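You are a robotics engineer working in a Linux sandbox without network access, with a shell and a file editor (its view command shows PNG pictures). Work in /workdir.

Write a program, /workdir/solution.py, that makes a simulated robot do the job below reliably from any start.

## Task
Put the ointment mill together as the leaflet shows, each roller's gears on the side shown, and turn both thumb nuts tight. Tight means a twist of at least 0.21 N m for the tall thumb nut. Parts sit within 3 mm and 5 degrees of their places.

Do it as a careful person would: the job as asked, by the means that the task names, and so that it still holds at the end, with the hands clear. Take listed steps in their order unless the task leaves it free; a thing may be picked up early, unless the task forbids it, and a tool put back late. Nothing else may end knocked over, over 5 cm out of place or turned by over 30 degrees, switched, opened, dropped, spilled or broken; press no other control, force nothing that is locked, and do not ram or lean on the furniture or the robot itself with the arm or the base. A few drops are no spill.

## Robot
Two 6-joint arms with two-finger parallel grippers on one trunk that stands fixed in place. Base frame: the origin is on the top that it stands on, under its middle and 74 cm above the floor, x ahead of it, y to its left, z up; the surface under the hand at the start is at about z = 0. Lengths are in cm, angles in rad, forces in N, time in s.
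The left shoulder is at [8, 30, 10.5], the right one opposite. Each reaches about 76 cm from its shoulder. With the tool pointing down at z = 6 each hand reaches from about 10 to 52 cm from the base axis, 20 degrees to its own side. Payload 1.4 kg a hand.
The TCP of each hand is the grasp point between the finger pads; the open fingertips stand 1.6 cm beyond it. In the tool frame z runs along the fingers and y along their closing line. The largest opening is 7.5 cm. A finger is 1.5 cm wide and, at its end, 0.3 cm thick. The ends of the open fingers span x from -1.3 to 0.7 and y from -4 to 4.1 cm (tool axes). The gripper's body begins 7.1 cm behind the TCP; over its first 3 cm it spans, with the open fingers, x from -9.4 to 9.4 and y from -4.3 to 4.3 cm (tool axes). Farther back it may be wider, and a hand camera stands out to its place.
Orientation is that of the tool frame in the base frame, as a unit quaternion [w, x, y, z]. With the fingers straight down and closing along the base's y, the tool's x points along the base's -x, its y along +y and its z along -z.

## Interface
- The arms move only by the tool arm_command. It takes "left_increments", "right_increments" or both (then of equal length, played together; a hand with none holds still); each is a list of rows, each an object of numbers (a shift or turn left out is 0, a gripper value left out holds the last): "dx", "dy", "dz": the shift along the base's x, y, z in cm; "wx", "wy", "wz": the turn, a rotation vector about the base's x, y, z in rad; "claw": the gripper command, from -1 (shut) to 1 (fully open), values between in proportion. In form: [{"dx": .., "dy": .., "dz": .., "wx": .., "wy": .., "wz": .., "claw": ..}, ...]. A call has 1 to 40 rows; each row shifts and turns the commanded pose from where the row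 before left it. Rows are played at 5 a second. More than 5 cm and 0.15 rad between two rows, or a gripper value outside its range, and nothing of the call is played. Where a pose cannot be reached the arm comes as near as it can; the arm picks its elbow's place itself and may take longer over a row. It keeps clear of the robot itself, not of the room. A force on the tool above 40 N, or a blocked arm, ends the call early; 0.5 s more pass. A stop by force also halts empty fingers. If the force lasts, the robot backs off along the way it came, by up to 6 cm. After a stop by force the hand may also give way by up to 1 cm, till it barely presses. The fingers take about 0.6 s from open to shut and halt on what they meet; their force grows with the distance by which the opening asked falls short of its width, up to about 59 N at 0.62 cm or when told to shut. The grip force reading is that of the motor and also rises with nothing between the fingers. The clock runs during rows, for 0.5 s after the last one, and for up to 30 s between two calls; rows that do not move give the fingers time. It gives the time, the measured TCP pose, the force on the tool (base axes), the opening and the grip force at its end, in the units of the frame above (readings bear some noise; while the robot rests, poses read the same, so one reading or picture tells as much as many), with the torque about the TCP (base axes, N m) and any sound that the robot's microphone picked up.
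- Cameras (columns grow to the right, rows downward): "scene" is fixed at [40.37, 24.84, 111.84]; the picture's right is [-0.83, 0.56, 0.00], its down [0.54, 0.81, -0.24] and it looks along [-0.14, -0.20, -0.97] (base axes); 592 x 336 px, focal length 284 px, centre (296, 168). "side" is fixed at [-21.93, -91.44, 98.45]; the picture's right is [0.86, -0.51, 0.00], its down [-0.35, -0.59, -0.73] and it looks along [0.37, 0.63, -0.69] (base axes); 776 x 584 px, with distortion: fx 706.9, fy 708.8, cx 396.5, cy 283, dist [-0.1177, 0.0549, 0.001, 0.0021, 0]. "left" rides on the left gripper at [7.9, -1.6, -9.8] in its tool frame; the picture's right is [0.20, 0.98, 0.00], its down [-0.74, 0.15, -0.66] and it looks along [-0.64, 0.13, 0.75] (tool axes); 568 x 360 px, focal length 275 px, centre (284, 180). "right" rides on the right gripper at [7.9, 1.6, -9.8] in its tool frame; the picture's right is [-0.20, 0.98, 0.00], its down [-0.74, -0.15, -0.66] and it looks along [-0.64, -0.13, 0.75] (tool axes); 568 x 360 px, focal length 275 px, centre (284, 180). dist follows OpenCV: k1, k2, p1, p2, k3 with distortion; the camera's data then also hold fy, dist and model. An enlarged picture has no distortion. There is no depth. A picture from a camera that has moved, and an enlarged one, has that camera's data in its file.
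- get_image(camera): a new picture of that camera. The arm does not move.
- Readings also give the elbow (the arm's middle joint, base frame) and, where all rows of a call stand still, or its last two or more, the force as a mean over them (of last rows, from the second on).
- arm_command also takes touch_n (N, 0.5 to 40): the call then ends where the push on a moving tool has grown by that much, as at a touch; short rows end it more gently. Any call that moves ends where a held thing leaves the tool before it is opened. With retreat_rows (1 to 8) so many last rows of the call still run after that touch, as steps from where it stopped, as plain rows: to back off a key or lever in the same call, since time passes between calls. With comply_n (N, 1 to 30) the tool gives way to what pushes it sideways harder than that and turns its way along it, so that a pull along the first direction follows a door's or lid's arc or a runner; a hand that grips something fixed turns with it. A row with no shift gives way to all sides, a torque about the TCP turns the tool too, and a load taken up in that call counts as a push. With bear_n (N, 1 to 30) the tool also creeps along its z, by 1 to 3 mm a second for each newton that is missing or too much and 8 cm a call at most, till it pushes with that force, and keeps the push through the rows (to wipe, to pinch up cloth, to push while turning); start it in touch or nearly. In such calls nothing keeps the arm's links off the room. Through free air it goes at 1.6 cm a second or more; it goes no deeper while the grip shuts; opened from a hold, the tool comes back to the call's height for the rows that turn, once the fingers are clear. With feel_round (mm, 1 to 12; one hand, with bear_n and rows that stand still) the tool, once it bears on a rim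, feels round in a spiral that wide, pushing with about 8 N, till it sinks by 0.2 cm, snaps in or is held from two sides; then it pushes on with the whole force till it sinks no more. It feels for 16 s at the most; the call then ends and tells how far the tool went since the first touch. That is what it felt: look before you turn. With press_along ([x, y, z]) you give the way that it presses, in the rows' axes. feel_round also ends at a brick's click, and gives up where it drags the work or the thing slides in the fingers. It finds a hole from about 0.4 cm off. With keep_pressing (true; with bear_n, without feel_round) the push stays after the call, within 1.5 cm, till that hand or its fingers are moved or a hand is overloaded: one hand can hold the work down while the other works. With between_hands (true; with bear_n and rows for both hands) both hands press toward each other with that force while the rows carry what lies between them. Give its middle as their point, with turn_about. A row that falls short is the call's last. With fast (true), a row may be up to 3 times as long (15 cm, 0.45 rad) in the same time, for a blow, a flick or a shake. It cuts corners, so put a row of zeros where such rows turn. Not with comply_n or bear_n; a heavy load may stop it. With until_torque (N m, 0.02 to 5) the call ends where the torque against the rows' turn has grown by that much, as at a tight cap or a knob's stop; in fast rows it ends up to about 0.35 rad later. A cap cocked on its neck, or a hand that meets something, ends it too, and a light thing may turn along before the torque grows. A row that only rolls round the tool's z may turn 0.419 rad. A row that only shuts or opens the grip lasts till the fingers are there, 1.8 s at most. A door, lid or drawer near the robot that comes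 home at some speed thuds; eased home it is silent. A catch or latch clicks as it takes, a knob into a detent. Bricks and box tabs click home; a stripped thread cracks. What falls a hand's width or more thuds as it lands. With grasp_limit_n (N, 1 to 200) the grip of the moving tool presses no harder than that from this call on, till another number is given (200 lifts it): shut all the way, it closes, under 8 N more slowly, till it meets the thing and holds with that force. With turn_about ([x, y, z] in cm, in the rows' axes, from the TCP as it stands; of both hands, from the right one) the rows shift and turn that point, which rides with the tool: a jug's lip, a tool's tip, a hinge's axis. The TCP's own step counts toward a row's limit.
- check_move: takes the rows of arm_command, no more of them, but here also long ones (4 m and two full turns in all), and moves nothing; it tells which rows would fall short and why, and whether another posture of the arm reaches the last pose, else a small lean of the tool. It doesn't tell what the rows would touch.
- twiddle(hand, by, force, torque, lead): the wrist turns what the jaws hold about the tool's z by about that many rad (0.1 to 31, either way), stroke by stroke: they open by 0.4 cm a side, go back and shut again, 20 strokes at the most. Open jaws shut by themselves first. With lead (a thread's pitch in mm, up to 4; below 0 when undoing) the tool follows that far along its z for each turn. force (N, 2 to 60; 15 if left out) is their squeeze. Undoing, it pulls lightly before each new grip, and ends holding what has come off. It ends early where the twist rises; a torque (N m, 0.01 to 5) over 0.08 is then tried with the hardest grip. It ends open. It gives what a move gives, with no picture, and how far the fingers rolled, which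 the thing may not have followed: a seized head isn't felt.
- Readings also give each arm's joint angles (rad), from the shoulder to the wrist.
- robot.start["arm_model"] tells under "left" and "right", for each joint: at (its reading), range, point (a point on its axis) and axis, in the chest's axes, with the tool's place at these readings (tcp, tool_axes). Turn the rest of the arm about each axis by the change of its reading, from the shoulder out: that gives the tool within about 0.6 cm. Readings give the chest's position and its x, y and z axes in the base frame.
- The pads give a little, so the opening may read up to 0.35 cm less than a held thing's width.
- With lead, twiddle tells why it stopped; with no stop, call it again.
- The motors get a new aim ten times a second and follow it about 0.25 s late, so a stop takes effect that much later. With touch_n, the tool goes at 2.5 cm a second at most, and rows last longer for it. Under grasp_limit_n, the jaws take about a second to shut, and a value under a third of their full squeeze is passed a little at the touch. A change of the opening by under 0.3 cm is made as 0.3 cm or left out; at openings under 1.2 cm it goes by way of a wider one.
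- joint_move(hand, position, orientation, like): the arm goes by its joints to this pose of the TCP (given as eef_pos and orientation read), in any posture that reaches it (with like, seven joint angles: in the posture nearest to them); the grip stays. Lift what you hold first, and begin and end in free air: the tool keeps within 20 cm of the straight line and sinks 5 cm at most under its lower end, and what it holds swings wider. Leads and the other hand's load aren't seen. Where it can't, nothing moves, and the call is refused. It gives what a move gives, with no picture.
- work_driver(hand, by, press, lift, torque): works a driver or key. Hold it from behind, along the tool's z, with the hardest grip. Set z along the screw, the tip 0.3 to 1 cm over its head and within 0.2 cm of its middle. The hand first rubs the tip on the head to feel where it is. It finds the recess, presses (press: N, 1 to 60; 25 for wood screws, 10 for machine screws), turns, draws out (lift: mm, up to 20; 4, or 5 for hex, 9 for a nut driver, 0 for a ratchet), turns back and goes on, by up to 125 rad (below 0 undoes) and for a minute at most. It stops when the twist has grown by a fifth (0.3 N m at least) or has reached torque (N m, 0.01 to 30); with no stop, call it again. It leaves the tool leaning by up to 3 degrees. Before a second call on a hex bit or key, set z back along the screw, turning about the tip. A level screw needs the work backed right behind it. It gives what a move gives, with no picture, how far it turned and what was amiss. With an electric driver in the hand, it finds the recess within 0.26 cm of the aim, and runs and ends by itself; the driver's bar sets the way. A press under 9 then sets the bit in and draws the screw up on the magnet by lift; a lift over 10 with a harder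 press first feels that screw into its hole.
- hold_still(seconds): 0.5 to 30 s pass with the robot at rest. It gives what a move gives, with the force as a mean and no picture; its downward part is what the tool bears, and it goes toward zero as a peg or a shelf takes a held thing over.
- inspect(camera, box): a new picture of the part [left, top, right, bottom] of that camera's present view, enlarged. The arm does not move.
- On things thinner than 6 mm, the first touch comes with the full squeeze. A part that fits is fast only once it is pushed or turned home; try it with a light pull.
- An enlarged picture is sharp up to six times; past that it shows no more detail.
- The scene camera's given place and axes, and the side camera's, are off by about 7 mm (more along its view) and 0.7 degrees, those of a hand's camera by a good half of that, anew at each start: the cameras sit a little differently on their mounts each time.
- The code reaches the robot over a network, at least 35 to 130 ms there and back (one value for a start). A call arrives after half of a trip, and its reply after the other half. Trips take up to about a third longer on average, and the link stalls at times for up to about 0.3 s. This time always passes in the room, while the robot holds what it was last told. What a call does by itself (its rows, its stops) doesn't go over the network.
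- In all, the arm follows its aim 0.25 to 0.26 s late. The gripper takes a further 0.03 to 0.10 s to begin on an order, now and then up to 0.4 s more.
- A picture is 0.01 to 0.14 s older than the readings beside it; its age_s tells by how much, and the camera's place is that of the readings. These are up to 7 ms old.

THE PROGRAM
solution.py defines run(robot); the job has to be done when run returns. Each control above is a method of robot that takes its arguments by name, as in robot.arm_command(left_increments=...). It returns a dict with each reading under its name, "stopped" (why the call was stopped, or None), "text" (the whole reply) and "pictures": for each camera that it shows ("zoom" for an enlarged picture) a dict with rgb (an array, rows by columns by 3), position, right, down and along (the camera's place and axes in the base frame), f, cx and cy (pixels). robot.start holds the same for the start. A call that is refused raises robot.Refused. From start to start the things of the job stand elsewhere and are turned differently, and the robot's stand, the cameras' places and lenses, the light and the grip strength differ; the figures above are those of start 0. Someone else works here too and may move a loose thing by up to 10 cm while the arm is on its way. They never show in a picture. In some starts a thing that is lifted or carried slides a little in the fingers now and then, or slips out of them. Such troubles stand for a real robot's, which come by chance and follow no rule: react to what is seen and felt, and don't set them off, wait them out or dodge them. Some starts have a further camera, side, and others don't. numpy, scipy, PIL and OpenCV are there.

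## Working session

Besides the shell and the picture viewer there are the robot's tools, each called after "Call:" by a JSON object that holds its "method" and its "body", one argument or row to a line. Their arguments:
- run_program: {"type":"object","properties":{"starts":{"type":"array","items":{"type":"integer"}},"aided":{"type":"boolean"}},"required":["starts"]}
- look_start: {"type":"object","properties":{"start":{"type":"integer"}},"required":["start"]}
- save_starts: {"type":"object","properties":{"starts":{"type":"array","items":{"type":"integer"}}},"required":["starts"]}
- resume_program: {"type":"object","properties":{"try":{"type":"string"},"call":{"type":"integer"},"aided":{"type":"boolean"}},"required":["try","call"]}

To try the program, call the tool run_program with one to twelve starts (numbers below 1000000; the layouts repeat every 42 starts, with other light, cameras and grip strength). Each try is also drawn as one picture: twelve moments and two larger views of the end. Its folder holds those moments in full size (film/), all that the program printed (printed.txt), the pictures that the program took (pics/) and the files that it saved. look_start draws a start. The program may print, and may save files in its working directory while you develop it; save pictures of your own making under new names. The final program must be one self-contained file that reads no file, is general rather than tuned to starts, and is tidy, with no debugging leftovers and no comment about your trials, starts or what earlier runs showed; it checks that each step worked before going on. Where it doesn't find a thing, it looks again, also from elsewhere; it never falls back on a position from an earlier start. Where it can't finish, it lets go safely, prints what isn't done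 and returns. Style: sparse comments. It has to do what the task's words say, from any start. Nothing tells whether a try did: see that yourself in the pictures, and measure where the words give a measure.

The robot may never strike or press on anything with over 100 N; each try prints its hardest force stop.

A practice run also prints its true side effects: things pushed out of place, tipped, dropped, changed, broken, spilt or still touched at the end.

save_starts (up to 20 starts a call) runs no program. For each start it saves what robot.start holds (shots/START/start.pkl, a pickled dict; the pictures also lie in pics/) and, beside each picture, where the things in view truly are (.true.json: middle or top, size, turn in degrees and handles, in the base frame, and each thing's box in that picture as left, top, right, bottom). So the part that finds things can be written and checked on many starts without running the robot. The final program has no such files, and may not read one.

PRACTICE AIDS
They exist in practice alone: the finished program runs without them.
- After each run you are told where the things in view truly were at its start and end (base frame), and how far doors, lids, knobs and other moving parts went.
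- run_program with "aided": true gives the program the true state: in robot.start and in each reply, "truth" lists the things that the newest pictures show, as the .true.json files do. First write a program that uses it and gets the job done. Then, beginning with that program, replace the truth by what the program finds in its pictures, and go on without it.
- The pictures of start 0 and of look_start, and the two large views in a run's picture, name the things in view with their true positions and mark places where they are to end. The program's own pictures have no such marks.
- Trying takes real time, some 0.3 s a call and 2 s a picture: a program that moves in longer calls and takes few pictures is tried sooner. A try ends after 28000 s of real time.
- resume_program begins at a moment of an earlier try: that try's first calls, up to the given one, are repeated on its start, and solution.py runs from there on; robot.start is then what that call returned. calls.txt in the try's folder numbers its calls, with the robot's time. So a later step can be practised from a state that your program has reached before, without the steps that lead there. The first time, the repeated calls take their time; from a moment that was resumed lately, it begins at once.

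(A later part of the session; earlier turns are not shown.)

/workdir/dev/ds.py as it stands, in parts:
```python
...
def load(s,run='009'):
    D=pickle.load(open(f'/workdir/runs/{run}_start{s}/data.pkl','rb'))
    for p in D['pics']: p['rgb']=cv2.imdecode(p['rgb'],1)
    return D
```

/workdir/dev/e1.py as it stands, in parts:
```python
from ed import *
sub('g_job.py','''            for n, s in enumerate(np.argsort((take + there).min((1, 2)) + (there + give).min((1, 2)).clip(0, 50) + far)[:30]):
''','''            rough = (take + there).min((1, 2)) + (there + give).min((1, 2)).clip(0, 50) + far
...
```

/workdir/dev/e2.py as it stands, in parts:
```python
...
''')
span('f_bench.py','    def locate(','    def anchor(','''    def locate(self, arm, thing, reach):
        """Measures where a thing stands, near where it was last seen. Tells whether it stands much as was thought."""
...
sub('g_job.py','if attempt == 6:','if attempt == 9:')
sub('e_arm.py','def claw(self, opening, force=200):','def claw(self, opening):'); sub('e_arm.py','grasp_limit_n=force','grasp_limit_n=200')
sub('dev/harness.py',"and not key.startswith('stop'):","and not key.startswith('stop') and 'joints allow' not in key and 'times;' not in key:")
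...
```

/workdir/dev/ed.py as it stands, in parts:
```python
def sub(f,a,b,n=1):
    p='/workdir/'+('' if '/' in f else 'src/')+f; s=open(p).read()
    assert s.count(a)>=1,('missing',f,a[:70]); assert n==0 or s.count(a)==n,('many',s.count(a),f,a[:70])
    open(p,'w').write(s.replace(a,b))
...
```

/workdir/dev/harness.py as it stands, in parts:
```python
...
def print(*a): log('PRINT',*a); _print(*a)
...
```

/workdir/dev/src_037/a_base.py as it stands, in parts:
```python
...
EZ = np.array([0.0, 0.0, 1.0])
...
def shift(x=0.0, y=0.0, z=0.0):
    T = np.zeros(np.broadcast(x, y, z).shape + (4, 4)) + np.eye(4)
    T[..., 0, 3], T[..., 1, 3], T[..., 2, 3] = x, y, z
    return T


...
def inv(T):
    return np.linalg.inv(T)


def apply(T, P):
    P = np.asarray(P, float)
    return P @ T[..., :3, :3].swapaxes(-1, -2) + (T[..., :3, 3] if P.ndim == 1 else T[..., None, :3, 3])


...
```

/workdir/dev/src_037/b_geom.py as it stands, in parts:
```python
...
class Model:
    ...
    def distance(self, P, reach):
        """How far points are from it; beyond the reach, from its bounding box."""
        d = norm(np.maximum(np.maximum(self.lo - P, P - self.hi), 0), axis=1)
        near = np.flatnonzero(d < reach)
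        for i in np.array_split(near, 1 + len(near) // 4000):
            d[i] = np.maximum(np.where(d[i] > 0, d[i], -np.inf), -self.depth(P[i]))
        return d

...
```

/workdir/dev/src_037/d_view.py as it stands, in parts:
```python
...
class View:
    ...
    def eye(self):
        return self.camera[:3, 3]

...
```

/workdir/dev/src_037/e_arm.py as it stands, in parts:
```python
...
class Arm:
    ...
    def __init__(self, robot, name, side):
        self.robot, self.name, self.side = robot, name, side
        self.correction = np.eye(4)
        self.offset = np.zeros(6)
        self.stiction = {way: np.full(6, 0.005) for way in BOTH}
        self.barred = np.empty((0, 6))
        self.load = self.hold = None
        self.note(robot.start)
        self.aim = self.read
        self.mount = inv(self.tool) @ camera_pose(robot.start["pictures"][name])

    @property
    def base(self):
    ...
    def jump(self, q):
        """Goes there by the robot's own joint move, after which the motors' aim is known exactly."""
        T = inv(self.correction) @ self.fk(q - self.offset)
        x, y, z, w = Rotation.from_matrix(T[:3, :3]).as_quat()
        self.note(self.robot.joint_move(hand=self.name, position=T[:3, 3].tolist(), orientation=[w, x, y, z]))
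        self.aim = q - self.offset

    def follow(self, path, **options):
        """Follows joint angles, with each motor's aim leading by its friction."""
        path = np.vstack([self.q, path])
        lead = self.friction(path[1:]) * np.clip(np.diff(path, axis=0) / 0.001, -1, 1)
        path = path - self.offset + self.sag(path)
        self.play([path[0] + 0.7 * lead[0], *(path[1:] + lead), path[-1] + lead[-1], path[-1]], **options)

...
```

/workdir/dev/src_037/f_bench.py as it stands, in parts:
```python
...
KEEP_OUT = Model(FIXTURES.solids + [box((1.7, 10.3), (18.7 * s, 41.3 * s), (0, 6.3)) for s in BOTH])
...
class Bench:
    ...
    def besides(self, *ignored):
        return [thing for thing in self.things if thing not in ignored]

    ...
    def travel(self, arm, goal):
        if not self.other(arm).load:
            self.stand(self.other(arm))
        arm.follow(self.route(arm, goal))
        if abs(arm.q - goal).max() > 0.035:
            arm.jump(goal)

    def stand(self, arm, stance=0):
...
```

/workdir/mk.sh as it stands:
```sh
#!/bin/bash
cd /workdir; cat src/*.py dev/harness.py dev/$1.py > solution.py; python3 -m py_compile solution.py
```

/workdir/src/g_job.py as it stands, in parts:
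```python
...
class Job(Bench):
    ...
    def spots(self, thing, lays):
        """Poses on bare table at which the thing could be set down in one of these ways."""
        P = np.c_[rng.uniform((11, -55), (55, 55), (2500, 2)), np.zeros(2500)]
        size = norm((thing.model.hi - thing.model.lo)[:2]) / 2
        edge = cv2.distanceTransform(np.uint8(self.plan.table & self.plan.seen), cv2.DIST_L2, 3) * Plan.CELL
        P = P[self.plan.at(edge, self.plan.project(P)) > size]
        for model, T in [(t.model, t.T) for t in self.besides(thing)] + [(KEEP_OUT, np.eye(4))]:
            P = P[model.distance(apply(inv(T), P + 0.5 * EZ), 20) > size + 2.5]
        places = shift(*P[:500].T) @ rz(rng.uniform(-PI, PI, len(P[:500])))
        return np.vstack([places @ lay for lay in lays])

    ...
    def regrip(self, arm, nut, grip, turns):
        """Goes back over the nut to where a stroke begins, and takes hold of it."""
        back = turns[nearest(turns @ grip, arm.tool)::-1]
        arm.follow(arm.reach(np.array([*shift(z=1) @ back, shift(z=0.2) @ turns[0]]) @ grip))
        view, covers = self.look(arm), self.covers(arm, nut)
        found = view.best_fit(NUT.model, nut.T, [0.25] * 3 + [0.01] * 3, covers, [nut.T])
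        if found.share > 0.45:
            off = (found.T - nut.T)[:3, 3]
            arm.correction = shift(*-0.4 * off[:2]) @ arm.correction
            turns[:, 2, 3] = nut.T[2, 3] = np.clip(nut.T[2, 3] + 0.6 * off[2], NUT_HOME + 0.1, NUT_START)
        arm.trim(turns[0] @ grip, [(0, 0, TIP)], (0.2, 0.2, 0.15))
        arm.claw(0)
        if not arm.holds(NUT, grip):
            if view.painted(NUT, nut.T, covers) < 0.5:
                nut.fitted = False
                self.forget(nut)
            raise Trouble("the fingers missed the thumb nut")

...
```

```bash
cd /workdir && W=200 ./lg 38 325 "^1221#" "grips" | sed -n 1,34p | cut -c1-170; echo; W=190 ./lg 38 329 "^1166#" "grips" | sed -n 1,24p | ./fl | cut -c1-150
```

```text
1221#668 follow l 6 [35.9 9.2 18.4] err [-0.05 -0.02 0.5 ] [-2 0 -20 17 2 -1] w 5.15
1224#669 follow l 11 [35.9 8.5 17.9] err [0.01 -0.13 0.77] [1 -2 -28 15 -8 -14] w 5.15
1225#671 fit v147 thumb nut q84 n74 p92 [0.07 0.03 -0.03] [0 1 0]
1227#672 trim {} [-0.01 -0.17 0.99] -> [-0.15 0.09 -0.12] 1
1228#673 claw (0,) 2.62 [0.07 -0.07 0.15]
1230#674 TWIST False 1 0.07 z 13.68 TRUE [4.7 -6.3 15.4] yaw 166 ti
1234#675 follow l 16 [36.5 9.3 17.5] err [0.17 -0.06 0.71] [0 -7 -16 2 3 10] w 2.62
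1235#676 KEY heard thud
1235#676 claw (5.15,) 5.12 [-0.12 0.06 -0.05]
1240#677 follow l 18 [35.9 8.4 18.1] err [0.03 -0.23 0.96] [-1 -4 -32 15 -8 -9] w 5.12
1241#679 fit v148 thumb nut q41 n74 p1 [0.01 0.02 -0.05] [1 -1 0]
1242#680 trim {} [0.05 -0.25 1.16] -> [-0.15 0.09 0.09] 1
1244#681 claw (0,) 0.0 [0.02 0.02 0.01]
1244#681 TROUBLE the fingers missed the thumb nut
1245#682 claw (1.5,) 1.5 [-0.01 -0.01 -0.01]
1247#683 follow l 4 [35.2 8. 20.5] err [0.04 -0.35 0.64] [-4 12 -43 24 -5 5] w 1.5
1257#685 follow l 39 [-5.2 54. 26. ] err [0.03 0.25 0.59] [-5 17 -39 20 0 -2] w 1.5
1258#692 FRAMEFIT [-0.01 -0.02 -0. 0. 0. -0.01] 0.7426040545879811
1258#692 FRAMEFIT [-0.01 -0.02 0. 0. -0. 0. ] 0.7826639163687362
1258#692 identify v149 2s missing [] frame[1.3 0.2]-0 leaflet[1.6 0.1]-0 rack[1.5 0.3]0 drip pan[17.1 16.5]-6 red g[8.5 -29.1]8 yellow[4.2 -35.7]8 green[2. -20.8]8 bearin
1258#692 MOVE thumb nut left grip [-1. 0.2 2.4] [0.98 -0.2 0. ] from [45.5 8.2 0.7] tilt 69 to [34.4 -2. 0.7] 0.35 put_down
1277#694 follow l 43 [46.5 6.4 7.5] err [-0.17 -0.01 0.32] [0 -3 -9 12 -7 -4] w 1.5
1279#695 claw (np.float64(5.15),) 5.2 [-0. -0.02 0.01]
1280#697 fit v150 thumb nut q84 n56 p87 [0.05 0.03 -0.08] [0 0 12]
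1280#697 fit v150 thumb nut q84 n56 p87 [0.05 0.03 -0.08] [0 0 12]
1280#697 fit v150 thumb nut q57 n54 p78 [0.56 0.16 0.65] [1 2 -18]
1280#697 fit v150 thumb nut q49 n53 p86 [1.19 0.54 0.09] [-2 -1 14]
1280#697 fit v150 thumb nut q83 n55 p87 [0.05 0.03 -0.08] [0 0 -72]
1280#697 fit v150 thumb nut q82 n55 p89 [0.1 0.05 -0.13] [0 1 -69]
1280#697 fit v150 thumb nut q56 n58 p83 [0.6 0.14 0.01] [0 0 48]
1280#697 fit v150 thumb nut q56 n58 p84 [0.62 0.15 -0.03] [0 -1 52]
1280#697 fit v150 thumb nut q47 n58 p84 [0.44 0.27 0.39] [0 0 -12]
1280#697 fit v150 thumb nut q49 n58 p84 [0.48 0.29 0.36] [0 0 -21]
1285#698 follow l 4 [47. 6.9 5.4] err [-0.04 -0.13 0.22] [-3 -3 -3 3 1 1] w 5.2

1166 follow l 7 [19.3 32. 7.5] w 5.17
1167 fit v139 thumb nut q47 n62 p55 [0.15 0.43 -0.22] [0 0 2]
1167 MOVE thumb nut left grip [-0.8 0. 3. ] [0.77 0. -0.64] from [17.9 36.1 0.3] tilt 69 to [35.4 9. 13.7] 1.0 fit_in
1178 follow l 25 [18.4 32.6 7.1] w 5.17
1179 claw (np.float64(5.15),) 5.17 [-0. 0.02 0.01]
1180 fit v140 thumb nut q55 n78 p70 [0.23 -1.42 0.08] [0 0 -99]
1188 follow l 12 [18.2 31.2 5.5] w 5.17
1189 fit v141 thumb nut q69 n77 p89 [-0.08 -0.12 0.06] [3 0 -7]
1192 STOPPED stopped in row 8 (left hand): the force on the tool passed its limit at 46 N (the readings are from after the stop); the commanded pose i
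1193 TROUBLE the left arm stopped: stopped in row 8 (left hand): the force on the tool passed its limit at 46 N (the readings are from after the stop)
1194 claw (6.63,) 6.62 [-0.03 0. 0.02]
1195 KEY left hand out of reach, approached as far as the arm can row 2 (row 2: the arm would meet the robot's body; short by 0.4 cm and 0.0 rad)
1196 TROUBLE the left arm stopped: it may not go there
```

```bash
cd /workdir/dev && cat > a18.py <<'E'
import glob,pickle,numpy as np,sys
np.set_printoptions(precision=0,suppress=True,linewidth=200)
for f in sorted(sum((glob.glob(f'/workdir/runs/{r}_start*/wr.pkl') for r in sys.argv[1:]),[])):
    W=pickle.load(open(f,'rb')); out=f.split('/')[-2][-3:]
    for arm in('left','right'):
        R=[w for w in W if w['arm']==arm and w['who']=='follow' and len(w['aims'])>3]
        e=np.array([w['after']+w['sag']-w['aims'][-1] for w in R])*1e3; d=np.array([w['aims'][-2]-w['aims'][-1] for w in R])*1e3
        up=np.array([np.median(e[d[:,j]>8,j]) for j in range(6)]); dn=np.array([np.median(e[d[:,j]<-8,j]) for j in range(6)])
        out+=f' | {arm[0]} bias '+' '.join('%3.0f'%x for x in (up+dn)/2)+'  fr '+' '.join('%3.0f'%x for x in (dn-up)/2)
    print(out)
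E
python a18.py 034 038
```

```text
300 | l bias   0  -4   3  -6  -6   3  fr   1   1   3   0  -6   2 | r bias  -1  -4  -3   1  -1   2  fr   1  -1   1  -2   2   2
301 | l bias   2  -4  -1  -3  -6  -1  fr  -1  -1  -0  -0  -0   4 | r bias  -1  -4  -3   2   1   3  fr   1  -1  -1  -0   2   0
302 | l bias  -1  -1  -2  -3  -1   5  fr   0   0   1  -1   1   6 | r bias  -1  -3   2  -1   1   0  fr  -1  -0   2   1   3   0
303 | l bias   1  -1  -5  -1  -0   6  fr  -0  -1  -1  -2   0   9 | r bias   0  -3  -3   1   1   4  fr   1   0   1  -1   0   6
304 | l bias   0  -4   1  -7  -3  11  fr   1  -1   0   1  -0  13 | r bias   0  -1  -0   2   1  -2  fr   2   3   1  -0   4   2
305 | l bias  -1   1  -2   4  -0  -0  fr   0   3   2  -1   2   2 | r bias   1  -2  -5   2  -2   9  fr  -0  -3  -2  -6  -1  10
306 | l bias  -2  -3   4 -11   0  12  fr   2   2   1   5  -0  13 | r bias   1  -0   1   0  -0  -1  fr   0   0   3  -1   2   1
307 | l bias  -1  -1  -1  -1  -1   8  fr   1   1   2  -2   1  12 | r bias   0  -1   3   1  -1  -1  fr  -1   1   1  -2   0   3
308 | l bias  -0  -3  -5   3  -2   5  fr   1  -3  -1  -2   0   8 | r bias  -1  -1   0   2   1  -1  fr   1   1  -0   1   3   1
309 | l bias  -0  -1  -1   3  -1  -0  fr   1   3   1   2   0  -0 | r bias  -1  -2  -5   1  -1   7  fr   1  -2  -1  -2   2   3
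310 | l bias   1  -3  -4   0  -3  13  fr   0  -4  -2  -2  -2  11 | r bias  -2   1  -1   2   2   1  fr  -0  -0   3   0   3   1
311 | l bias   0  -0  -4   3   4  -2  fr  -0   2   4   1   7  -0 | r bias   3  -1  -8   4  -3   4  fr  -1  -3  -4  -9  -3   6
321 | l bias   0  -6   4  -7  -7   6  fr   0  -3   2   2  -6   5 | r bias   1  -2   3   1  -2  -1  fr   1   0   3  -3   4   2
324 | l bias  -1  -4  -2   0  -1   6  fr  -1  -3  -2  -1  -2   7 | r bias   1  -0  -4   3  -1   1  fr  -0  -0  -2  -2   2   1
325 | l bias   0  -3  -6   3  -1   5  fr  -1  -1   2  -0  -1   5 | r bias  -0  -0   1  -0  -0  -1  fr  -0   0   1  -0   0  -2
326 | l bias  -0  -3   1  -5  -1   8  fr  -1  -1   0  -2  -1  10 | r bias   1  -2   2   1  -0  -2  fr  -0   1   1  -3   3  -0
327 | l bias  -4  -4   3 -10   0   8  fr   0   1   1   4   0   7 | r bias  -0  -1   1  -1  -1  -1  fr   0  -2   1   1   4   1
328 | l bias   0  -3  -1  -3  -5   6  fr  -0  -1  -0   2  -3   6 | r bias  -1  -0  -1   1   1   1  fr  -0  -0   1   1   2  -1
329 | l bias  -0  -5   1  -3  -1   2  fr   0  -2   1   1   1   1 | r bias   0  -3   2   1   1   0  fr   1   1  -1  -4   4  -0
330 | l bias  -1  -6   3  -3  -3  14  fr  -0   1   4   4   0  10 | r bias   1  -2   0   2   0  -0  fr   1  -0   1  -1   1   1
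331 | l bias  -0  -1  -2  -1  -1   6  fr   0   1   1  -3  -0   4 | r bias  -0  -1  -2   0   1   1  fr   0  -1   2  -1  -1   1
332 | l bias   0 -16  11 -10  -3   6  fr  -0  -4   5   2  -0   4 | r bias  -1   0  -2   0   1   0  fr  -0   0  -2  -2   3   2
333 | l bias   0  -1  -3  -0  -3   4  fr   2  -2   0   0   1   7 | r bias  -1  -0  -2   3   0   1  fr   1  -1  -3  -6   3   1
346 | l bias   0   2  -5   0  -3  10  fr   0   0  -0  -0  -1  11 | r bias   0  -1   2   3  -0  -2  fr   0   3   2  -1   5   2
```

```bash
cd /workdir/dev && cat > a19.py <<'E'
import glob,pickle,numpy as np,sys
for s in sys.argv[2:]:
    d=f'/workdir/runs/{sys.argv[1]}_start{s}/'; W=pickle.load(open(d+'wr.pkl','rb'))
    J=[float(l.split()[1]) for l in open(d+'calls.txt') if 'joint_move' in l]
    R=[w for w in W if w['arm']=='left' and w['who']=='follow' and len(w['aims'])>3]
    ev=[(w['t'],'%d:%d,%d'%(w['t'],*((w['after']+w['sag']-w['aims'][-1])*1e3)[1:3])) for w in R if w['t']>750]+[(t,'J') for t in J if t>750]
    print(s,' '.join(e for _,e in sorted(ev)[::1]));print()
E
python a19.py 038 325 332
```

```text
325 J 774:-4,10 781:1,-3 785:-4,3 795:-3,5 801:-5,2 805:0,-4 825:1,0 830:-3,2 834:-1,-5 839:0,-2 843:-6,-8 852:-2,-3 859:-9,-4 868:-1,-6 874:-10,-3 885:-4,-3 892:-10,-8 901:-2,-3 908:-7,-8 917:1,-7 924:-8,-14 935:-2,-3 941:-8,-11 951:0,-6 957:-6,-8 966:-2,-5 973:-12,-13 982:-1,-5 989:-3,-19 999:-2,-4 1005:-4,-16 1016:-1,-5 1022:-3,-22 1033:1,-9 1040:-9,-18 1051:0,-9 1057:-4,-16 1068:1,-9 1074:-3,-27 1090:-1,-7 1096:-4,-29 1107:0,-12 1114:-8,-27 1128:-3,-21 1137:3,-20 1144:-12,0 1150:-4,-12 1154:-8,-11 1164:-1,-14 1172:3,-24 1175:10,-33 1191:9,-36 1205:18,-26 1211:5,-33 1216:10,-26 1220:0,-19 1224:-1,-28 1233:-7,-16 1239:-4,-32 1247:12,-42 1257:17,-39 J 1277:-3,-8 1285:-2,-3 1289:4,-8 1294:-9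,15 1300:8,-6 1304:-5,-9 1308:2,5 1321:1,-5 J J 1396:0,2 1400:-3,0 1404:-11,6 1416:-6,5 1422:-9,-4 1431:-5,0 1437:-5,-12 1447:-3,-2 1453:-10,-9 1464:-2,-4 1470:-6,-15 1479:-3,-2 1485:-11,-10 1496:-4,-2 1502:-8,-10 1511:-5,1 1517:-10,-10 1528:-1,-5 1534:-7,-9 1543:-2,-3 1549:-8,-12 1558:-3,-2 1565:-5,-10 1575:-1,-6 1581:-6,-2 1590:0,-6 1597:-9,-13 1606:1,-10 1612:-4,-10 1621:3,-12 1627:0,-13 1637:1,-9 1643:-7,-13 1652:4,-14 1659:-3,-11 1668:5,-13 1675:-9,-11 1686:6,-16 1699:4,-8 1709:5,-14 J J 1776:-4,3 1782:-6,4 1786:-4,0 1797:3,4 1803:-5,-3 1807:-1,-4 1821:-7,-3 1827:1,-2 1838:-1,-4 J

332 J 780:3,1 788:0,-6 792:-6,4 803:6,-3 809:0,2 812:3,-5 823:2,-5 829:-7,10 833:0,0 839:-1,-7 842:-13,-3 854:-2,-1 861:-12,9 871:-9,6 878:-15,11 889:-11,6 896:-19,13 908:-12,8 915:-20,13 925:-12,8 932:-20,9 942:-17,15 949:-20,12 961:-11,8 968:-19,14 978:-18,17 984:-22,11 994:-16,15 1001:-24,20 1011:-22,17 1018:-24,22 1028:-28,27 1035:-25,15 1047:-28,30 1054:-29,23 1065:-27,24 1072:-23,21 1082:-29,30 1088:-30,35 1107:-34,31 1114:-29,27 1132:-29,27 1140:-27,27 1155:-22,31 1177:-17,29 1186:3,9 1192:0,8 1196:10,10 1211:2,8 1221:-19,33 1224:-17,36 1301:-20,27 1306:-12,33 1310:-9,14 1316:-15,26 1320:-22,17 1335:-32,38 1342:-20,16 1356:-34,40 1362:-23,25 1375:-31,38 1382:-20,21 1394:-26,28 1400:-20,19 1411:-30,38 1418:-29,25 1428:-32,40 1435:-25,26 1447:-32,36 1454:-23,26 1471:-35,41 1478:-26,26 1490:-34,39 1496:-24,24 1508:-35,43 1514:-23,15 1525:-32,40 1531:-22,25 1546:-40,49 1553:-22,18 1564:-35,45 1570:-25,22 1589:-38,46 1595:-25,24 1609:-37,42 1616:-27,30 1627:-37,45 1633:-27,26 1645:-37,45 1653:-25,21 1666:-20,26 1685:-22,31 1692:-35,65 J 1699:-4,2 1703:3,-8 1715:-1,3 1721:12,-6 1725:-13,0 1729:19,-10 1742:-3,1 J J
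```

```bash
cd /workdir/dev && python - <<'E'
from ed import sub
sub('e_arm.py','''            self.aim = self.read
            with contextlib.suppress(self.robot.Refused):
                self.jump(self.q)
        return stopped''','''            self.aim = self.read
            self.renew_aim()
        return stopped''')
sub('e_arm.py','''    def follow(self, path, **options):''','''    def renew_aim(self):
        """Undoes the drift that rows of increments leave in the motors' aim."""
        with contextlib.suppress(self.robot.Refused):
            self.jump(self.aim + self.offset)

    def follow(self, path, **options):''')
sub('f_bench.py','''        if abs(arm.q - goal).max() > 0.035:
            arm.jump(goal)
''','''        arm.renew_aim()
''')
sub('g_job.py','''shift(z=0.2) @ turns[0]]) @ grip))
''','''shift(z=0.2) @ turns[0]]) @ grip))
        arm.renew_aim()
''')
sub('g_job.py','''        for model, T in [(t.model, t.T) for t in self.besides(thing)] + [(KEEP_OUT, np.eye(4))]:
            P = P[model.distance(apply(inv(T), P + 0.5 * EZ), 20) > size + 2.5]''','''        for model, T, berth in [(t.model, t.T, 2.5) for t in self.besides(thing)] + [(KEEP_OUT, np.eye(4), 13 - size)]:
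            P = P[model.distance(apply(inv(T), P + 0.5 * EZ), 20) > size + berth]''')
E
cd ..; for s in 324 326 331; do echo "== $s"; W=170 ./lg 38 $s "CHECKPOINT 6" "grips|fit v|trim" | sed '/CHECK hopper/q' | ./fl | tail -14 | cut -c1-100; done
```

```text
== 324
695 load [4.7 0.08 11.33] TRUE [4.7 0.1 13.2] yaw -90 tilt 0 
704 jiggle [0.02 1.1 ] [0.01 -0.01 -0.01] [0 0 0 9 5 5]
705 load [4.68 0.08 11.3 ] TRUE [4.7 0.1 13.2] yaw -90 tilt 0 
714 jiggle [0.03 1.1 ] [-0.11 0.02 -0.02] [-2 0 0 11 10 2]
716 load [4.6 0.07 11.32] TRUE [4.7 0.1 13.2] yaw -90 tilt 1 
725 jiggle [0.04 1.1 ] [-0. 0.01 -0.04] [0 0 0 12 -1 2]
726 load [4.61 0.08 11.31] TRUE [4.7 0.1 13.2] yaw -90 tilt 1 
735 jiggle [0.04 1.1 ] [-0.1 0.03 -0.02] [2 0 0 16 -6 4]
736 load [4.54 0.08 11.31] TRUE [4.6 0.1 13.2] yaw -89 tilt 1 
738 claw (np.float64(6.4),) 6.42 [0.04 -0.04 -0.08]
740 follow r 7 [35.7 12.7 18.9] w 6.42
749 follow r 18 [36.1 5.7 26.1] w 6.42
754 follow r 8 [34.2 7.7 25.1] w 6.42
755 CHECK hopper False looks 3 TRUE [4.6 0.1 13.2] yaw -89 tilt 1 
== 326
692 load [4.68 0.06 11.36] TRUE [4.6 0.1 13.2] yaw -91 tilt 1 
701 jiggle [0.02 1.1 ] [-0.05 -0.05 -0.01] [-4 0 0 7 12 17]
702 load [4.58 0.06 11.35] TRUE [4.5 0.1 13.2] yaw -90 tilt 1 
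711 jiggle [0.03 1.1 ] [0.15 -0.03 -0.02] [-7 0 0 3 10 5]
712 load [4.67 0.05 11.35] TRUE [4.6 0.1 13.2] yaw -90 tilt 1 
722 jiggle [0.04 1.1 ] [0.03 0.01 -0.01] [-8 0 0 7 16 11]
722 load [4.7 0.06 11.35] TRUE [4.7 0.1 13.2] yaw -90 tilt 0 
732 jiggle [0.04 1.1 ] [-0.03 0.05 -0. ] [-7 0 0 10 15 7]
733 load [4.72 0.1 11.35] TRUE [4.7 0.1 13.2] yaw -90 tilt 0 
734 claw (np.float64(6.4),) 6.42 [0.09 -0.02 -0.32]
737 follow r 7 [35.3 3.9 18.7] w 6.42
746 follow r 17 [34.2 -0.1 27. ] w 6.42
750 follow r 8 [34. 3.6 26.4] w 6.42
752 CHECK hopper False looks 3 TRUE [4.7 0.1 13.2] yaw -90 tilt 0 
== 331
820 load [4.7 -0.08 11.42] TRUE [4.7 0. 13.3] yaw 90 tilt 1 
830 jiggle [0.02 1.1 ] [-0.01 -0.06 0.02] [-5 0 0 6 16 -4]
830 load [4.67 -0.12 11.41] TRUE [4.7 -0.1 13.3] yaw 90 tilt 1 
840 jiggle [0.03 1.1 ] [-0.02 -0.04 -0.08] [-6 0 0 9 26 -5]
840 load [4.68 -0.11 11.37] TRUE [4.7 -0.1 13.2] yaw 89 tilt 1 
850 jiggle [0.04 1.1 ] [-0.05 -0.01 -0.05] [-2 0 0 17 22 -19]
851 load [4.62 -0.14 11.36] TRUE [4.6 -0.1 13.2] yaw 89 tilt 0 
860 jiggle [0.04 1.1 ] [0.01 0.02 0. ] [1 0 0 16 25 -8]
861 load [4.6 -0.14 11.37] TRUE [4.6 -0.1 13.2] yaw 89 tilt 1 
862 claw (np.float64(6.4),) 6.4 [0. 0.1 -0.49]
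865 follow l 7 [36.6 18.1 17.9] w 6.4
875 follow l 23 [31. 18.9 26.5] w 6.4
887 follow l 26 [33.5 12.8 24.9] w 6.4
888 CHECK hopper False looks 3 TRUE [4.6 -0.1 13.2] yaw 89 tilt 1 
```

```bash
cd /workdir/dev && export OMP_NUM_THREADS=1; (timeout 570 python t5.py $(seq 0 20) > /tmp/o1 &  timeout 570 python t5.py $(seq 21 41) > /tmp/o2; wait); cat /tmp/o1 /tmp/o2 | wc -l;  cat /tmp/o1 /tmp/o2 | grep -E "FAIL|X|Y"; cat /tmp/o1 /tmp/o2 | grep -oE "[a-z]{3}:[^ ]*" | sed 's/[0-9]*//g; s/:[lr]/:a/; s,/,,g' | sed 's/\(:.*\)[lr]/\1a/; s/\(:.*\)[lr]/\1a/' | sort | uniq -c | tr '\n' ' '
```

```text
42
     57 bar:a      27 bar:aa      26 chu:a      16 chu:aa      42 gre:a      41 hop:a       1 hop:aa      83 nut:a       1 nut:aa      35 pan:a       7 pan:aa      42 red:a      42 yel:a 
```

```bash
cd /workdir && ./mk.sh x2 && echo built
```

```text
built
```

Call:
{"method": "run_program", "body": {
  "starts": [334,335,336,337,338,339,340,341,342,343,325,332],
  "aided": true
}}

```text
start 334: the program ran to its end; ended at 1557 s after 887 calls; force stops 0; side effects: none; picture: runs/039_start334/film.png
truly, at the start (base frame, cm): drip pan middle [18.2, -20.1, 0.9], turned -8.0 degrees; outlet chute middle [41.9, -9.2, 3.3], turned -119.0 degrees; feed hopper middle [38.7, -36.0, 1.9], turned 52.0 degrees; bearing bar middle [59.2, -20.8, 1.8], turned -34.0 degrees; bearing bar middle [27.8, -1.7, 1.8], turned 115.0 degrees; red geared roller middle [41.8, 41.2, 3.9], turned -4.0 degrees; yellow geared roller middle [41.4, 48.7, 3.9], turned -4.0 degrees; green geared roller middle [40.4, 33.8, 3.9], turned -4.0 degrees; tall thumb nut middle [44.8, 65.9, 1.5], turned -41.0 degrees; tall thumb nut middle [27.0, 33.9, 1.5], turned -12.0 degrees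; roller draining rack middle [41.0, 43.7, 2.3], turned -4.0 degrees; ointment mill frame middle [30.4, 15.0, 7.2], turned -90.0 degrees; leaflet middle [62.8, 10.0, 13.3], turned -87.0 degrees; batch label box middle [69.9, -43.0, 2.5], turned -102.0 degrees
truly, at the end (base frame, cm): drip pan middle [32.8, 14.9, 3.9], turned 91.0 degrees; outlet chute middle [23.5, 14.9, 6.3], turned -90.0 degrees; feed hopper middle [35.0, 15.0, 12.6], turned 90.0 degrees; bearing bar middle [33.0, 21.2, 10.9], turned -90.0 degrees; bearing bar middle [33.0, 8.7, 10.9], turned -90.0 degrees; red geared roller middle [37.2, 14.0, 8.5], turned -90.0 degrees; yellow geared roller middle [32.9, 14.9, 8.5], turned -90.0 degrees; green geared roller middle [28.6, 15.0, 8.5], turned -90.0 degrees; tall thumb nut middle [35.0, 21.3, 14.6], turned -144.0 degrees; tall thumb nut middle [35.0, 8.8, 14.6], turned -33.0 degrees

start 335: the program ran to its end; ended at 1690 s after 960 calls; force stops 0; side effects: none; picture: runs/039_start335/film.png
truly, at the start (base frame, cm): drip pan middle [23.1, -25.6, 0.9], turned 112.0 degrees; outlet chute middle [47.2, -19.8, 3.3], turned 16.0 degrees; feed hopper middle [43.4, -38.0, 1.9], turned -104.0 degrees; bearing bar middle [31.8, -49.1, 1.8], turned -32.0 degrees; bearing bar middle [63.3, -38.7, 1.8], turned 39.0 degrees; red geared roller middle [33.5, 19.9, 3.9], turned 24.0 degrees; yellow geared roller middle [29.6, 26.3, 3.9], turned 24.0 degrees; green geared roller middle [35.7, 12.7, 3.9], turned 24.0 degrees; tall thumb nut middle [43.5, 44.9, 1.5], turned 176.0 degrees; tall thumb nut middle [49.6, 21.3, 1.5], turned -58.0 degrees; roller draining rack middle [31.7, 21.7, 2.3], turned 24.0 degrees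; ointment mill frame middle [30.4, -5.0, 7.2], turned -90.0 degrees; leaflet middle [66.3, -5.0, 13.3], turned -90.0 degrees; cream base tub middle [69.9, 55.0, 7.0], turned -78.0 degrees
truly, at the end (base frame, cm): drip pan middle [32.6, -5.2, 3.9], turned 90.0 degrees; outlet chute middle [23.6, -4.9, 6.3], turned -90.0 degrees; feed hopper middle [35.1, -5.0, 12.6], turned -90.0 degrees; bearing bar middle [32.9, 1.3, 10.9], turned -90.0 degrees; bearing bar middle [32.9, -11.2, 10.9], turned -90.0 degrees; red geared roller middle [37.0, -6.0, 8.5], turned -90.0 degrees; yellow geared roller middle [32.9, -4.9, 8.5], turned -90.0 degrees; green geared roller middle [28.7, -5.0, 8.5], turned -90.0 degrees; tall thumb nut middle [35.0, -11.2, 14.6], turned 59.0 degrees; tall thumb nut middle [35.0, 1.3, 14.6], turned -123.0 degrees

start 336: the program ran to its end; ended at 1640 s after 933 calls; force stops 0; side effects: none; picture: runs/039_start336/film.png
truly, at the start (base frame, cm): drip pan middle [16.4, -15.5, 0.9], turned -34.0 degrees; outlet chute middle [37.1, -18.9, 3.3], turned -88.0 degrees; feed hopper middle [23.8, -33.2, 1.9], turned -1.0 degrees; bearing bar middle [20.6, -42.8, 1.8], turned -80.0 degrees; bearing bar middle [47.3, -28.2, 1.8], turned -123.0 degrees; red geared roller middle [33.9, 33.5, 3.9], turned -19.0 degrees; yellow geared roller middle [35.5, 40.9, 3.9], turned -19.0 degrees; green geared roller middle [30.6, 26.7, 3.9], turned -19.0 degrees; tall thumb nut middle [50.8, 27.9, 1.5], turned -26.0 degrees; tall thumb nut middle [61.8, 36.4, 1.5], turned -127.0 degrees; roller draining rack middle [33.9, 36.1, 2.3], turned -19.0 degrees; ointment mill frame middle [30.4, 5.0, 7.2], turned -90.0 degrees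; leaflet middle [65.1, 9.1, 13.3], turned -89.0 degrees; batch label box middle [69.9, -53.0, 2.5], turned -102.0 degrees
truly, at the end (base frame, cm): drip pan middle [32.8, 4.8, 3.9], turned 90.0 degrees; outlet chute middle [23.5, 5.0, 6.3], turned -90.0 degrees; feed hopper middle [35.0, 5.0, 12.6], turned 90.0 degrees; bearing bar middle [32.9, 11.2, 10.9], turned -91.0 degrees; bearing bar middle [32.9, -1.3, 10.9], turned -90.0 degrees; red geared roller middle [37.2, 4.1, 8.5], turned -90.0 degrees; yellow geared roller middle [32.8, 4.9, 8.5], turned -90.0 degrees; green geared roller middle [28.7, 4.9, 8.5], turned -90.0 degrees; tall thumb nut middle [35.0, -1.3, 14.6], turned -96.0 degrees; tall thumb nut middle [35.0, 11.2, 14.6], turned 174.0 degrees

start 337: the program ran to its end; ended at 1768 s after 981 calls; force stops 0; side effects: none; picture: runs/039_start337/film.png
truly, at the start (base frame, cm): drip pan middle [39.5, -6.0, 0.9], turned 98.0 degrees; outlet chute middle [53.5, -18.2, 3.3], turned 82.0 degrees; feed hopper middle [16.8, -11.9, 1.9], turned 114.0 degrees; bearing bar middle [19.5, 2.8, 1.8], turned 86.0 degrees; bearing bar middle [41.0, -22.9, 1.8], turned -64.0 degrees; red geared roller middle [36.1, 37.0, 3.9], turned 3.0 degrees; yellow geared roller middle [34.8, 44.4, 3.9], turned 3.0 degrees; green geared roller middle [35.6, 29.5, 3.9], turned 3.0 degrees; tall thumb nut middle [38.7, 59.4, 1.5], turned 179.0 degrees; tall thumb nut middle [15.3, 23.0, 1.5], turned 13.0 degrees; roller draining rack middle [35.1, 39.4, 2.3], turned 3.0 degrees; ointment mill frame middle [30.4, 15.0, 7.2], turned -90.0 degrees; leaflet middle [66.3, 13.0, 13.3], turned -90.0 degrees; batch label box middle [69.9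, -43.0, 2.5], turned -102.0 degrees
truly, at the end (base frame, cm): drip pan middle [32.8, 14.8, 3.9], turned 90.0 degrees; outlet chute middle [23.6, 15.0, 6.3], turned -90.0 degrees; feed hopper middle [35.0, 15.0, 12.6], turned 90.0 degrees; bearing bar middle [32.9, 21.3, 10.9], turned -91.0 degrees; bearing bar middle [32.9, 8.7, 10.9], turned -91.0 degrees; red geared roller middle [37.1, 14.0, 8.5], turned -90.0 degrees; yellow geared roller middle [32.9, 15.0, 8.5], turned -90.0 degrees; green geared roller middle [28.8, 15.1, 8.5], turned -90.0 degrees; tall thumb nut middle [35.0, 8.8, 14.6], turned 53.0 degrees; tall thumb nut middle [35.0, 21.3, 14.6], turned -72.0 degrees

start 338: the program ran to its end; ended at 1877 s after 1018 calls; force stops 0; side effects: none; picture: runs/039_start338/film.png
truly, at the start (base frame, cm): drip pan middle [24.1, -5.2, 0.9], turned 57.0 degrees; outlet chute middle [47.2, -3.5, 3.3], turned 82.0 degrees; feed hopper middle [23.1, -24.5, 1.9], turned -133.0 degrees; bearing bar middle [39.6, -17.7, 1.8], turned -135.0 degrees; bearing bar middle [51.9, -30.7, 1.8], turned -63.0 degrees; red geared roller middle [37.6, 36.8, 3.9], turned 2.0 degrees; yellow geared roller middle [36.5, 44.3, 3.9], turned 2.0 degrees; green geared roller middle [36.9, 29.3, 3.9], turned 2.0 degrees; tall thumb nut middle [52.4, 37.9, 1.5], turned -34.0 degrees; tall thumb nut middle [29.4, 54.9, 1.5], turned 85.0 degrees; roller draining rack middle [36.6, 39.2, 2.3], turned 2.0 degrees; ointment mill frame middle [30.4, 15.0, 7.2], turned -90.0 degrees; leaflet middle [66.3, 15.0, 13.3], turned -90.0 degrees; batch label box middle [69.9, -43.0, 2.5], turned -102.0 degrees
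truly, at the end (base frame, cm): drip pan middle [32.6, 14.9, 3.9], turned 90.0 degrees; outlet chute middle [23.6, 15.0, 6.3], turned -90.0 degrees; feed hopper middle [35.0, 14.9, 12.6], turned -90.0 degrees; bearing bar middle [32.9, 8.8, 10.9], turned -90.0 degrees; bearing bar middle [32.9, 21.2, 10.9], turned -90.0 degrees; red geared roller middle [37.2, 14.0, 8.5], turned -90.0 degrees; yellow geared roller middle [32.9, 15.0, 8.5], turned -90.0 degrees; green geared roller middle [28.7, 15.1, 8.5], turned -90.0 degrees; tall thumb nut middle [35.0, 21.2, 14.6], turned -74.0 degrees; tall thumb nut middle [35.0, 8.7, 14.6], turned -24.0 degrees

start 339: the program ran to its end; ended at 1780 s after 979 calls; force stops 0; side effects: none; picture: runs/039_start339/film.png
truly, at the start (base frame, cm): drip pan middle [23.0, -22.4, 0.9], turned -48.0 degrees; outlet chute middle [48.6, -6.4, 3.3], turned -61.0 degrees; feed hopper middle [28.2, -44.2, 1.9], turned 114.0 degrees; bearing bar middle [42.0, -28.2, 1.8], turned 170.0 degrees; bearing bar middle [58.2, -29.4, 1.8], turned -118.0 degrees; red geared roller middle [37.9, 33.8, 3.9], turned -6.0 degrees; yellow geared roller middle [37.7, 41.4, 3.9], turned -6.0 degrees; green geared roller middle [36.2, 26.4, 3.9], turned -6.0 degrees; tall thumb nut middle [23.1, 23.5, 1.5], turned 34.0 degrees; tall thumb nut middle [57.4, 28.9, 1.5], turned -100.0 degrees; roller draining rack middle [37.2, 36.3, 2.3], turned -6.0 degrees; ointment mill frame middle [30.4, 5.0, 7.2], turned -90.0 degrees; leaflet middle [66.6, 1.9, 13.3], turned -91.0 degrees; batch label box middle [69.9, -53.0, 2.5], turned -102.0 degrees
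truly, at the end (base frame, cm): drip pan middle [32.8, 4.8, 3.9], turned 90.0 degrees; outlet chute middle [23.6, 5.0, 6.3], turned -90.0 degrees; feed hopper middle [35.1, 4.9, 12.6], turned -90.0 degrees; bearing bar middle [32.9, 11.3, 10.9], turned -90.0 degrees; bearing bar middle [32.9, -1.3, 10.9], turned -90.0 degrees; red geared roller middle [37.1, 4.0, 8.5], turned -90.0 degrees; yellow geared roller middle [33.0, 5.0, 8.5], turned -90.0 degrees; green geared roller middle [28.8, 5.0, 8.5], turned -90.0 degrees; tall thumb nut middle [35.0, -1.3, 14.6], turned 45.0 degrees; tall thumb nut middle [35.0, 11.2, 14.6], turned -157.0 degrees

start 340: the program ran to its end; ended at 1744 s after 986 calls; force stops 0; side effects: none; picture: runs/039_start340/film.png
truly, at the start (base frame, cm): drip pan middle [21.5, -13.6, 0.9], turned -130.0 degrees; outlet chute middle [40.0, -17.0, 3.3], turned -105.0 degrees; feed hopper middle [36.3, -36.2, 1.9], turned 162.0 degrees; bearing bar middle [22.3, -39.0, 1.8], turned -13.0 degrees; bearing bar middle [55.8, -33.1, 1.8], turned -138.0 degrees; red geared roller middle [28.0, 27.6, 3.9], turned 12.0 degrees; yellow geared roller middle [25.5, 34.7, 3.9], turned 12.0 degrees; green geared roller middle [28.7, 20.0, 3.9], turned 12.0 degrees; tall thumb nut middle [45.8, 17.9, 1.5], turned 108.0 degrees; tall thumb nut middle [20.1, 40.3, 2.0], turned 74.0 degrees; roller draining rack middle [26.6, 29.8, 2.3], turned 12.0 degrees; ointment mill frame middle [30.4, 5.0, 7.2], turned -90.0 degrees; leaflet middle [65.3, 6.7, 13.3], turned -93.0 degrees; batch label box middle [69.9, -53.0, 2.5], turned -102.0 degrees
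truly, at the end (base frame, cm): drip pan middle [32.8, 4.8, 3.9], turned -91.0 degrees; outlet chute middle [23.6, 4.9, 6.3], turned -90.0 degrees; feed hopper middle [35.1, 5.0, 12.6], turned -90.0 degrees; bearing bar middle [32.9, 11.3, 10.9], turned -90.0 degrees; bearing bar middle [32.8, -1.2, 10.9], turned -90.0 degrees; red geared roller middle [37.1, 4.2, 8.5], turned -90.0 degrees; yellow geared roller middle [32.9, 4.9, 8.5], turned -90.0 degrees; green geared roller middle [28.7, 4.9, 8.5], turned -90.0 degrees; tall thumb nut middle [35.0, -1.2, 14.6], turned 56.0 degrees; tall thumb nut middle [35.0, 11.3, 14.6], turned -97.0 degrees

start 341: the program ran to its end; ended at 1686 s after 933 calls; force stops 0; side effects: none; picture: runs/039_start341/film.png
truly, at the start (base frame, cm): drip pan middle [21.1, -15.1, 0.9], turned 175.0 degrees; outlet chute middle [62.1, -26.2, 3.3], turned -64.0 degrees; feed hopper middle [23.3, -36.0, 1.9], turned 73.0 degrees; bearing bar middle [41.6, -22.1, 1.8], turned 93.0 degrees; bearing bar middle [37.9, -33.5, 1.8], turned -4.0 degrees; red geared roller middle [37.9, 30.3, 3.9], turned -15.0 degrees; yellow geared roller middle [39.0, 37.8, 3.9], turned -15.0 degrees; green geared roller middle [35.0, 23.4, 3.9], turned -15.0 degrees; tall thumb nut middle [17.2, 20.2, 1.5], turned -165.0 degrees; tall thumb nut middle [51.5, 38.4, 1.5], turned -18.0 degrees; roller draining rack middle [37.6, 32.9, 2.3], turned -15.0 degrees; ointment mill frame middle [30.4, 5.0, 7.2], turned -90.0 degrees; leaflet middle [64.9, 8.5, 13.3], turned -87.0 degrees; batch label box middle [69.9, -53.0, 2.5], turned -102.0 degrees
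truly, at the end (base frame, cm): drip pan middle [32.5, 5.0, 4.2], turned -89.0 degrees; outlet chute middle [23.5, 5.0, 6.3], turned -90.0 degrees; feed hopper middle [35.0, 5.1, 12.6], turned 90.0 degrees; bearing bar middle [32.8, -1.3, 10.9], turned -90.0 degrees; bearing bar middle [32.9, 11.2, 10.9], turned -90.0 degrees; red geared roller middle [37.0, 4.1, 8.5], turned -90.0 degrees; yellow geared roller middle [32.9, 5.1, 8.5], turned -90.0 degrees; green geared roller middle [28.8, 5.0, 8.5], turned -90.0 degrees; tall thumb nut middle [35.0, -1.2, 14.6], turned 79.0 degrees; tall thumb nut middle [35.0, 11.3, 14.6], turned -83.0 degrees

start 342: the program ran to its end; ended at 872 s after 379 calls; force stops 0; side effects: none; picture: runs/039_start342/film.png
truly, at the start (base frame, cm): drip pan middle [23.1, -22.1, 0.9], turned -77.0 degrees; outlet chute middle [50.6, -30.8, 3.3], turned 112.0 degrees; feed hopper middle [15.7, -43.7, 1.9], turned 92.0 degrees; bearing bar middle [63.6, -31.2, 1.8], turned -47.0 degrees; bearing bar middle [41.2, -43.8, 1.8], turned 166.0 degrees; red geared roller middle [38.4, 23.3, 3.9], turned -1.0 degrees; yellow geared roller middle [37.6, 30.8, 3.9], turned -1.0 degrees; green geared roller middle [37.3, 15.8, 3.9], turned -1.0 degrees; tall thumb nut middle [50.2, 10.0, 1.5], turned 74.0 degrees; tall thumb nut middle [21.6, 23.5, 1.5], turned 58.0 degrees; roller draining rack middle [37.5, 25.7, 2.3], turned -1.0 degrees; leaflet middle [65.7, 5.1, 13.3], turned -90.0 degrees; ointment mill frame middle [30.4, -5.0, 7.2], turned -90.0 degrees; cream base tub middle [69.9, 55.0, 7.0], turned -78.0 degrees
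truly, at the end (base frame, cm): drip pan middle [23.1, -22.1, 0.9], turned -77.0 degrees; outlet chute middle [50.6, -30.8, 3.3], turned 112.0 degrees; feed hopper middle [15.7, -43.7, 1.9], turned 92.0 degrees; bearing bar middle [63.6, -31.2, 1.8], turned -47.0 degrees; bearing bar middle [41.2, -43.8, 1.8], turned 166.0 degrees; red geared roller middle [38.4, 23.3, 3.9], turned -1.0 degrees; yellow geared roller middle [37.6, 30.8, 3.9], turned -1.0 degrees; green geared roller middle [37.3, 15.8, 3.9], turned -1.0 degrees; tall thumb nut middle [50.2, 10.0, 1.5], turned 74.0 degrees; tall thumb nut middle [21.6, 23.5, 1.5], turned 58.0 degrees; ointment mill frame middle [30.4, -5.0, 7.2], turned -90.0 degrees
{self.name} arm stopped: {stopped}")
<run_path>.Trouble: the right arm stopped: it may not go there

start 343: the program ran to its end; ended at 1567 s after 912 calls; force stops 0; side effects: none; picture: runs/039_start343/film.png
truly, at the start (base frame, cm): drip pan middle [34.1, -17.0, 0.9], turned -76.0 degrees; outlet chute middle [48.0, -12.0, 3.3], turned -101.0 degrees; feed hopper middle [26.6, -38.3, 1.9], turned -77.0 degrees; bearing bar middle [53.4, -26.3, 1.8], turned 74.0 degrees; bearing bar middle [55.7, -34.5, 1.8], turned -116.0 degrees; red geared roller middle [37.0, 29.3, 3.9], turned 13.0 degrees; yellow geared roller middle [34.4, 36.4, 3.9], turned 13.0 degrees; green geared roller middle [37.8, 21.8, 3.9], turned 13.0 degrees; tall thumb nut middle [50.3, 26.4, 1.5], turned 145.0 degrees; tall thumb nut middle [20.0, 51.9, 1.5], turned -45.0 degrees; roller draining rack middle [35.6, 31.5, 2.3], turned 13.0 degrees; ointment mill frame middle [30.4, 5.0, 7.2], turned -90.0 degrees; leaflet middle [66.3, 5.0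, 13.3], turned -90.0 degrees; batch label box middle [69.9, -53.0, 2.5], turned -102.0 degrees
truly, at the end (base frame, cm): drip pan middle [32.8, 5.0, 3.9], turned -91.0 degrees; outlet chute middle [23.6, 5.0, 6.3], turned -90.0 degrees; feed hopper middle [35.1, 5.0, 12.6], turned 90.0 degrees; bearing bar middle [33.0, 11.3, 10.9], turned -90.0 degrees; bearing bar middle [32.9, -1.3, 10.9], turned -90.0 degrees; red geared roller middle [37.0, 4.0, 8.5], turned -90.0 degrees; yellow geared roller middle [32.9, 5.1, 8.5], turned -90.0 degrees; green geared roller middle [28.7, 4.9, 8.5], turned -90.0 degrees; tall thumb nut middle [35.0, 11.2, 14.6], turned 99.0 degrees; tall thumb nut middle [35.0, -1.3, 14.6], turned -176.0 degrees

start 325: the program ran to its end; ended at 1913 s after 1072 calls; force stops 0; side effects: none; picture: runs/039_start325/film.png
truly, at the start (base frame, cm): drip pan middle [16.8, -1.3, 0.9], turned 96.0 degrees; outlet chute middle [62.2, -11.1, 3.3], turned 26.0 degrees; feed hopper middle [35.6, -21.6, 1.9], turned 168.0 degrees; bearing bar middle [23.0, -12.3, 1.8], turned 64.0 degrees; bearing bar middle [34.2, -38.4, 1.8], turned 85.0 degrees; red geared roller middle [29.9, 43.3, 3.9], turned -8.0 degrees; yellow geared roller middle [30.0, 50.9, 3.9], turned -8.0 degrees; green geared roller middle [28.0, 36.0, 3.9], turned -8.0 degrees; tall thumb nut middle [42.6, 55.0, 1.5], turned -174.0 degrees; tall thumb nut middle [32.6, 65.6, 1.5], turned -103.0 degrees; roller draining rack middle [29.3, 45.8, 2.3], turned -8.0 degrees; batch label box middle [69.9, -43.0, 2.5], turned -102.0 degrees; ointment mill frame middle [30.4, 15.0, 7.2], turned -90.0 degrees; leaflet middle [56.9, 26.6, 13.3],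 turned -88.0 degrees
truly, at the end (base frame, cm): drip pan middle [32.7, 15.2, 3.9], turned 90.0 degrees; outlet chute middle [23.6, 15.0, 6.3], turned -90.0 degrees; feed hopper middle [35.1, 14.9, 12.6], turned -90.0 degrees; bearing bar middle [32.9, 8.8, 10.9], turned -90.0 degrees; bearing bar middle [32.9, 21.3, 10.9], turned -90.0 degrees; red geared roller middle [37.1, 14.2, 8.5], turned -90.0 degrees; yellow geared roller middle [33.0, 14.9, 8.5], turned -90.0 degrees; green geared roller middle [28.7, 14.9, 8.5], turned -90.0 degrees; tall thumb nut middle [35.0, 21.2, 14.6], turned 117.0 degrees; tall thumb nut middle [35.0, 8.7, 14.6], turned 145.0 degrees; roller draining rack middle [29.3, 45.8, 2.3], turned -8.0 degrees

start 332: the program ran to its end; ended at 1757 s after 942 calls; force stops 0; side effects: none; picture: runs/039_start332/film.png
truly, at the start (base frame, cm): drip pan middle [25.7, -6.0, 0.9], turned -43.0 degrees; outlet chute middle [48.7, 19.8, 3.3], turned 86.0 degrees; feed hopper middle [46.0, -24.9, 1.9], turned 143.0 degrees; bearing bar middle [20.4, -22.1, 1.8], turned -1.0 degrees; bearing bar middle [58.4, -20.9, 1.8], turned -153.0 degrees; red geared roller middle [37.8, 41.6, 3.9], turned 1.0 degrees; yellow geared roller middle [36.8, 49.1, 3.9], turned 1.0 degrees; green geared roller middle [37.0, 34.1, 3.9], turned 1.0 degrees; tall thumb nut middle [51.5, 31.4, 1.5], turned 77.0 degrees; tall thumb nut middle [10.1, 48.6, 1.5], turned -143.0 degrees; roller draining rack middle [36.9, 44.0, 2.3], turned 1.0 degrees; batch label box middle [69.9, -43.0, 2.5], turned -102.0 degrees; ointment mill frame middle [30.4, 15.0, 7.2], turned -90.0 degrees
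truly, at the end (base frame, cm): drip pan middle [32.8, 15.1, 3.9], turned -90.0 degrees; outlet chute middle [23.6, 15.1, 6.3], turned -90.0 degrees; feed hopper middle [35.0, 15.0, 12.6], turned -90.0 degrees; bearing bar middle [32.9, 8.7, 10.9], turned -90.0 degrees; bearing bar middle [32.9, 21.3, 10.9], turned -90.0 degrees; red geared roller middle [37.1, 14.1, 8.5], turned -90.0 degrees; yellow geared roller middle [32.9, 14.9, 8.5], turned -90.0 degrees; green geared roller middle [28.6, 14.9, 8.5], turned -90.0 degrees; tall thumb nut middle [35.0, 21.2, 14.6], turned 40.0 degrees; tall thumb nut middle [35.0, 8.7, 14.6], turned 0.0 degrees
```

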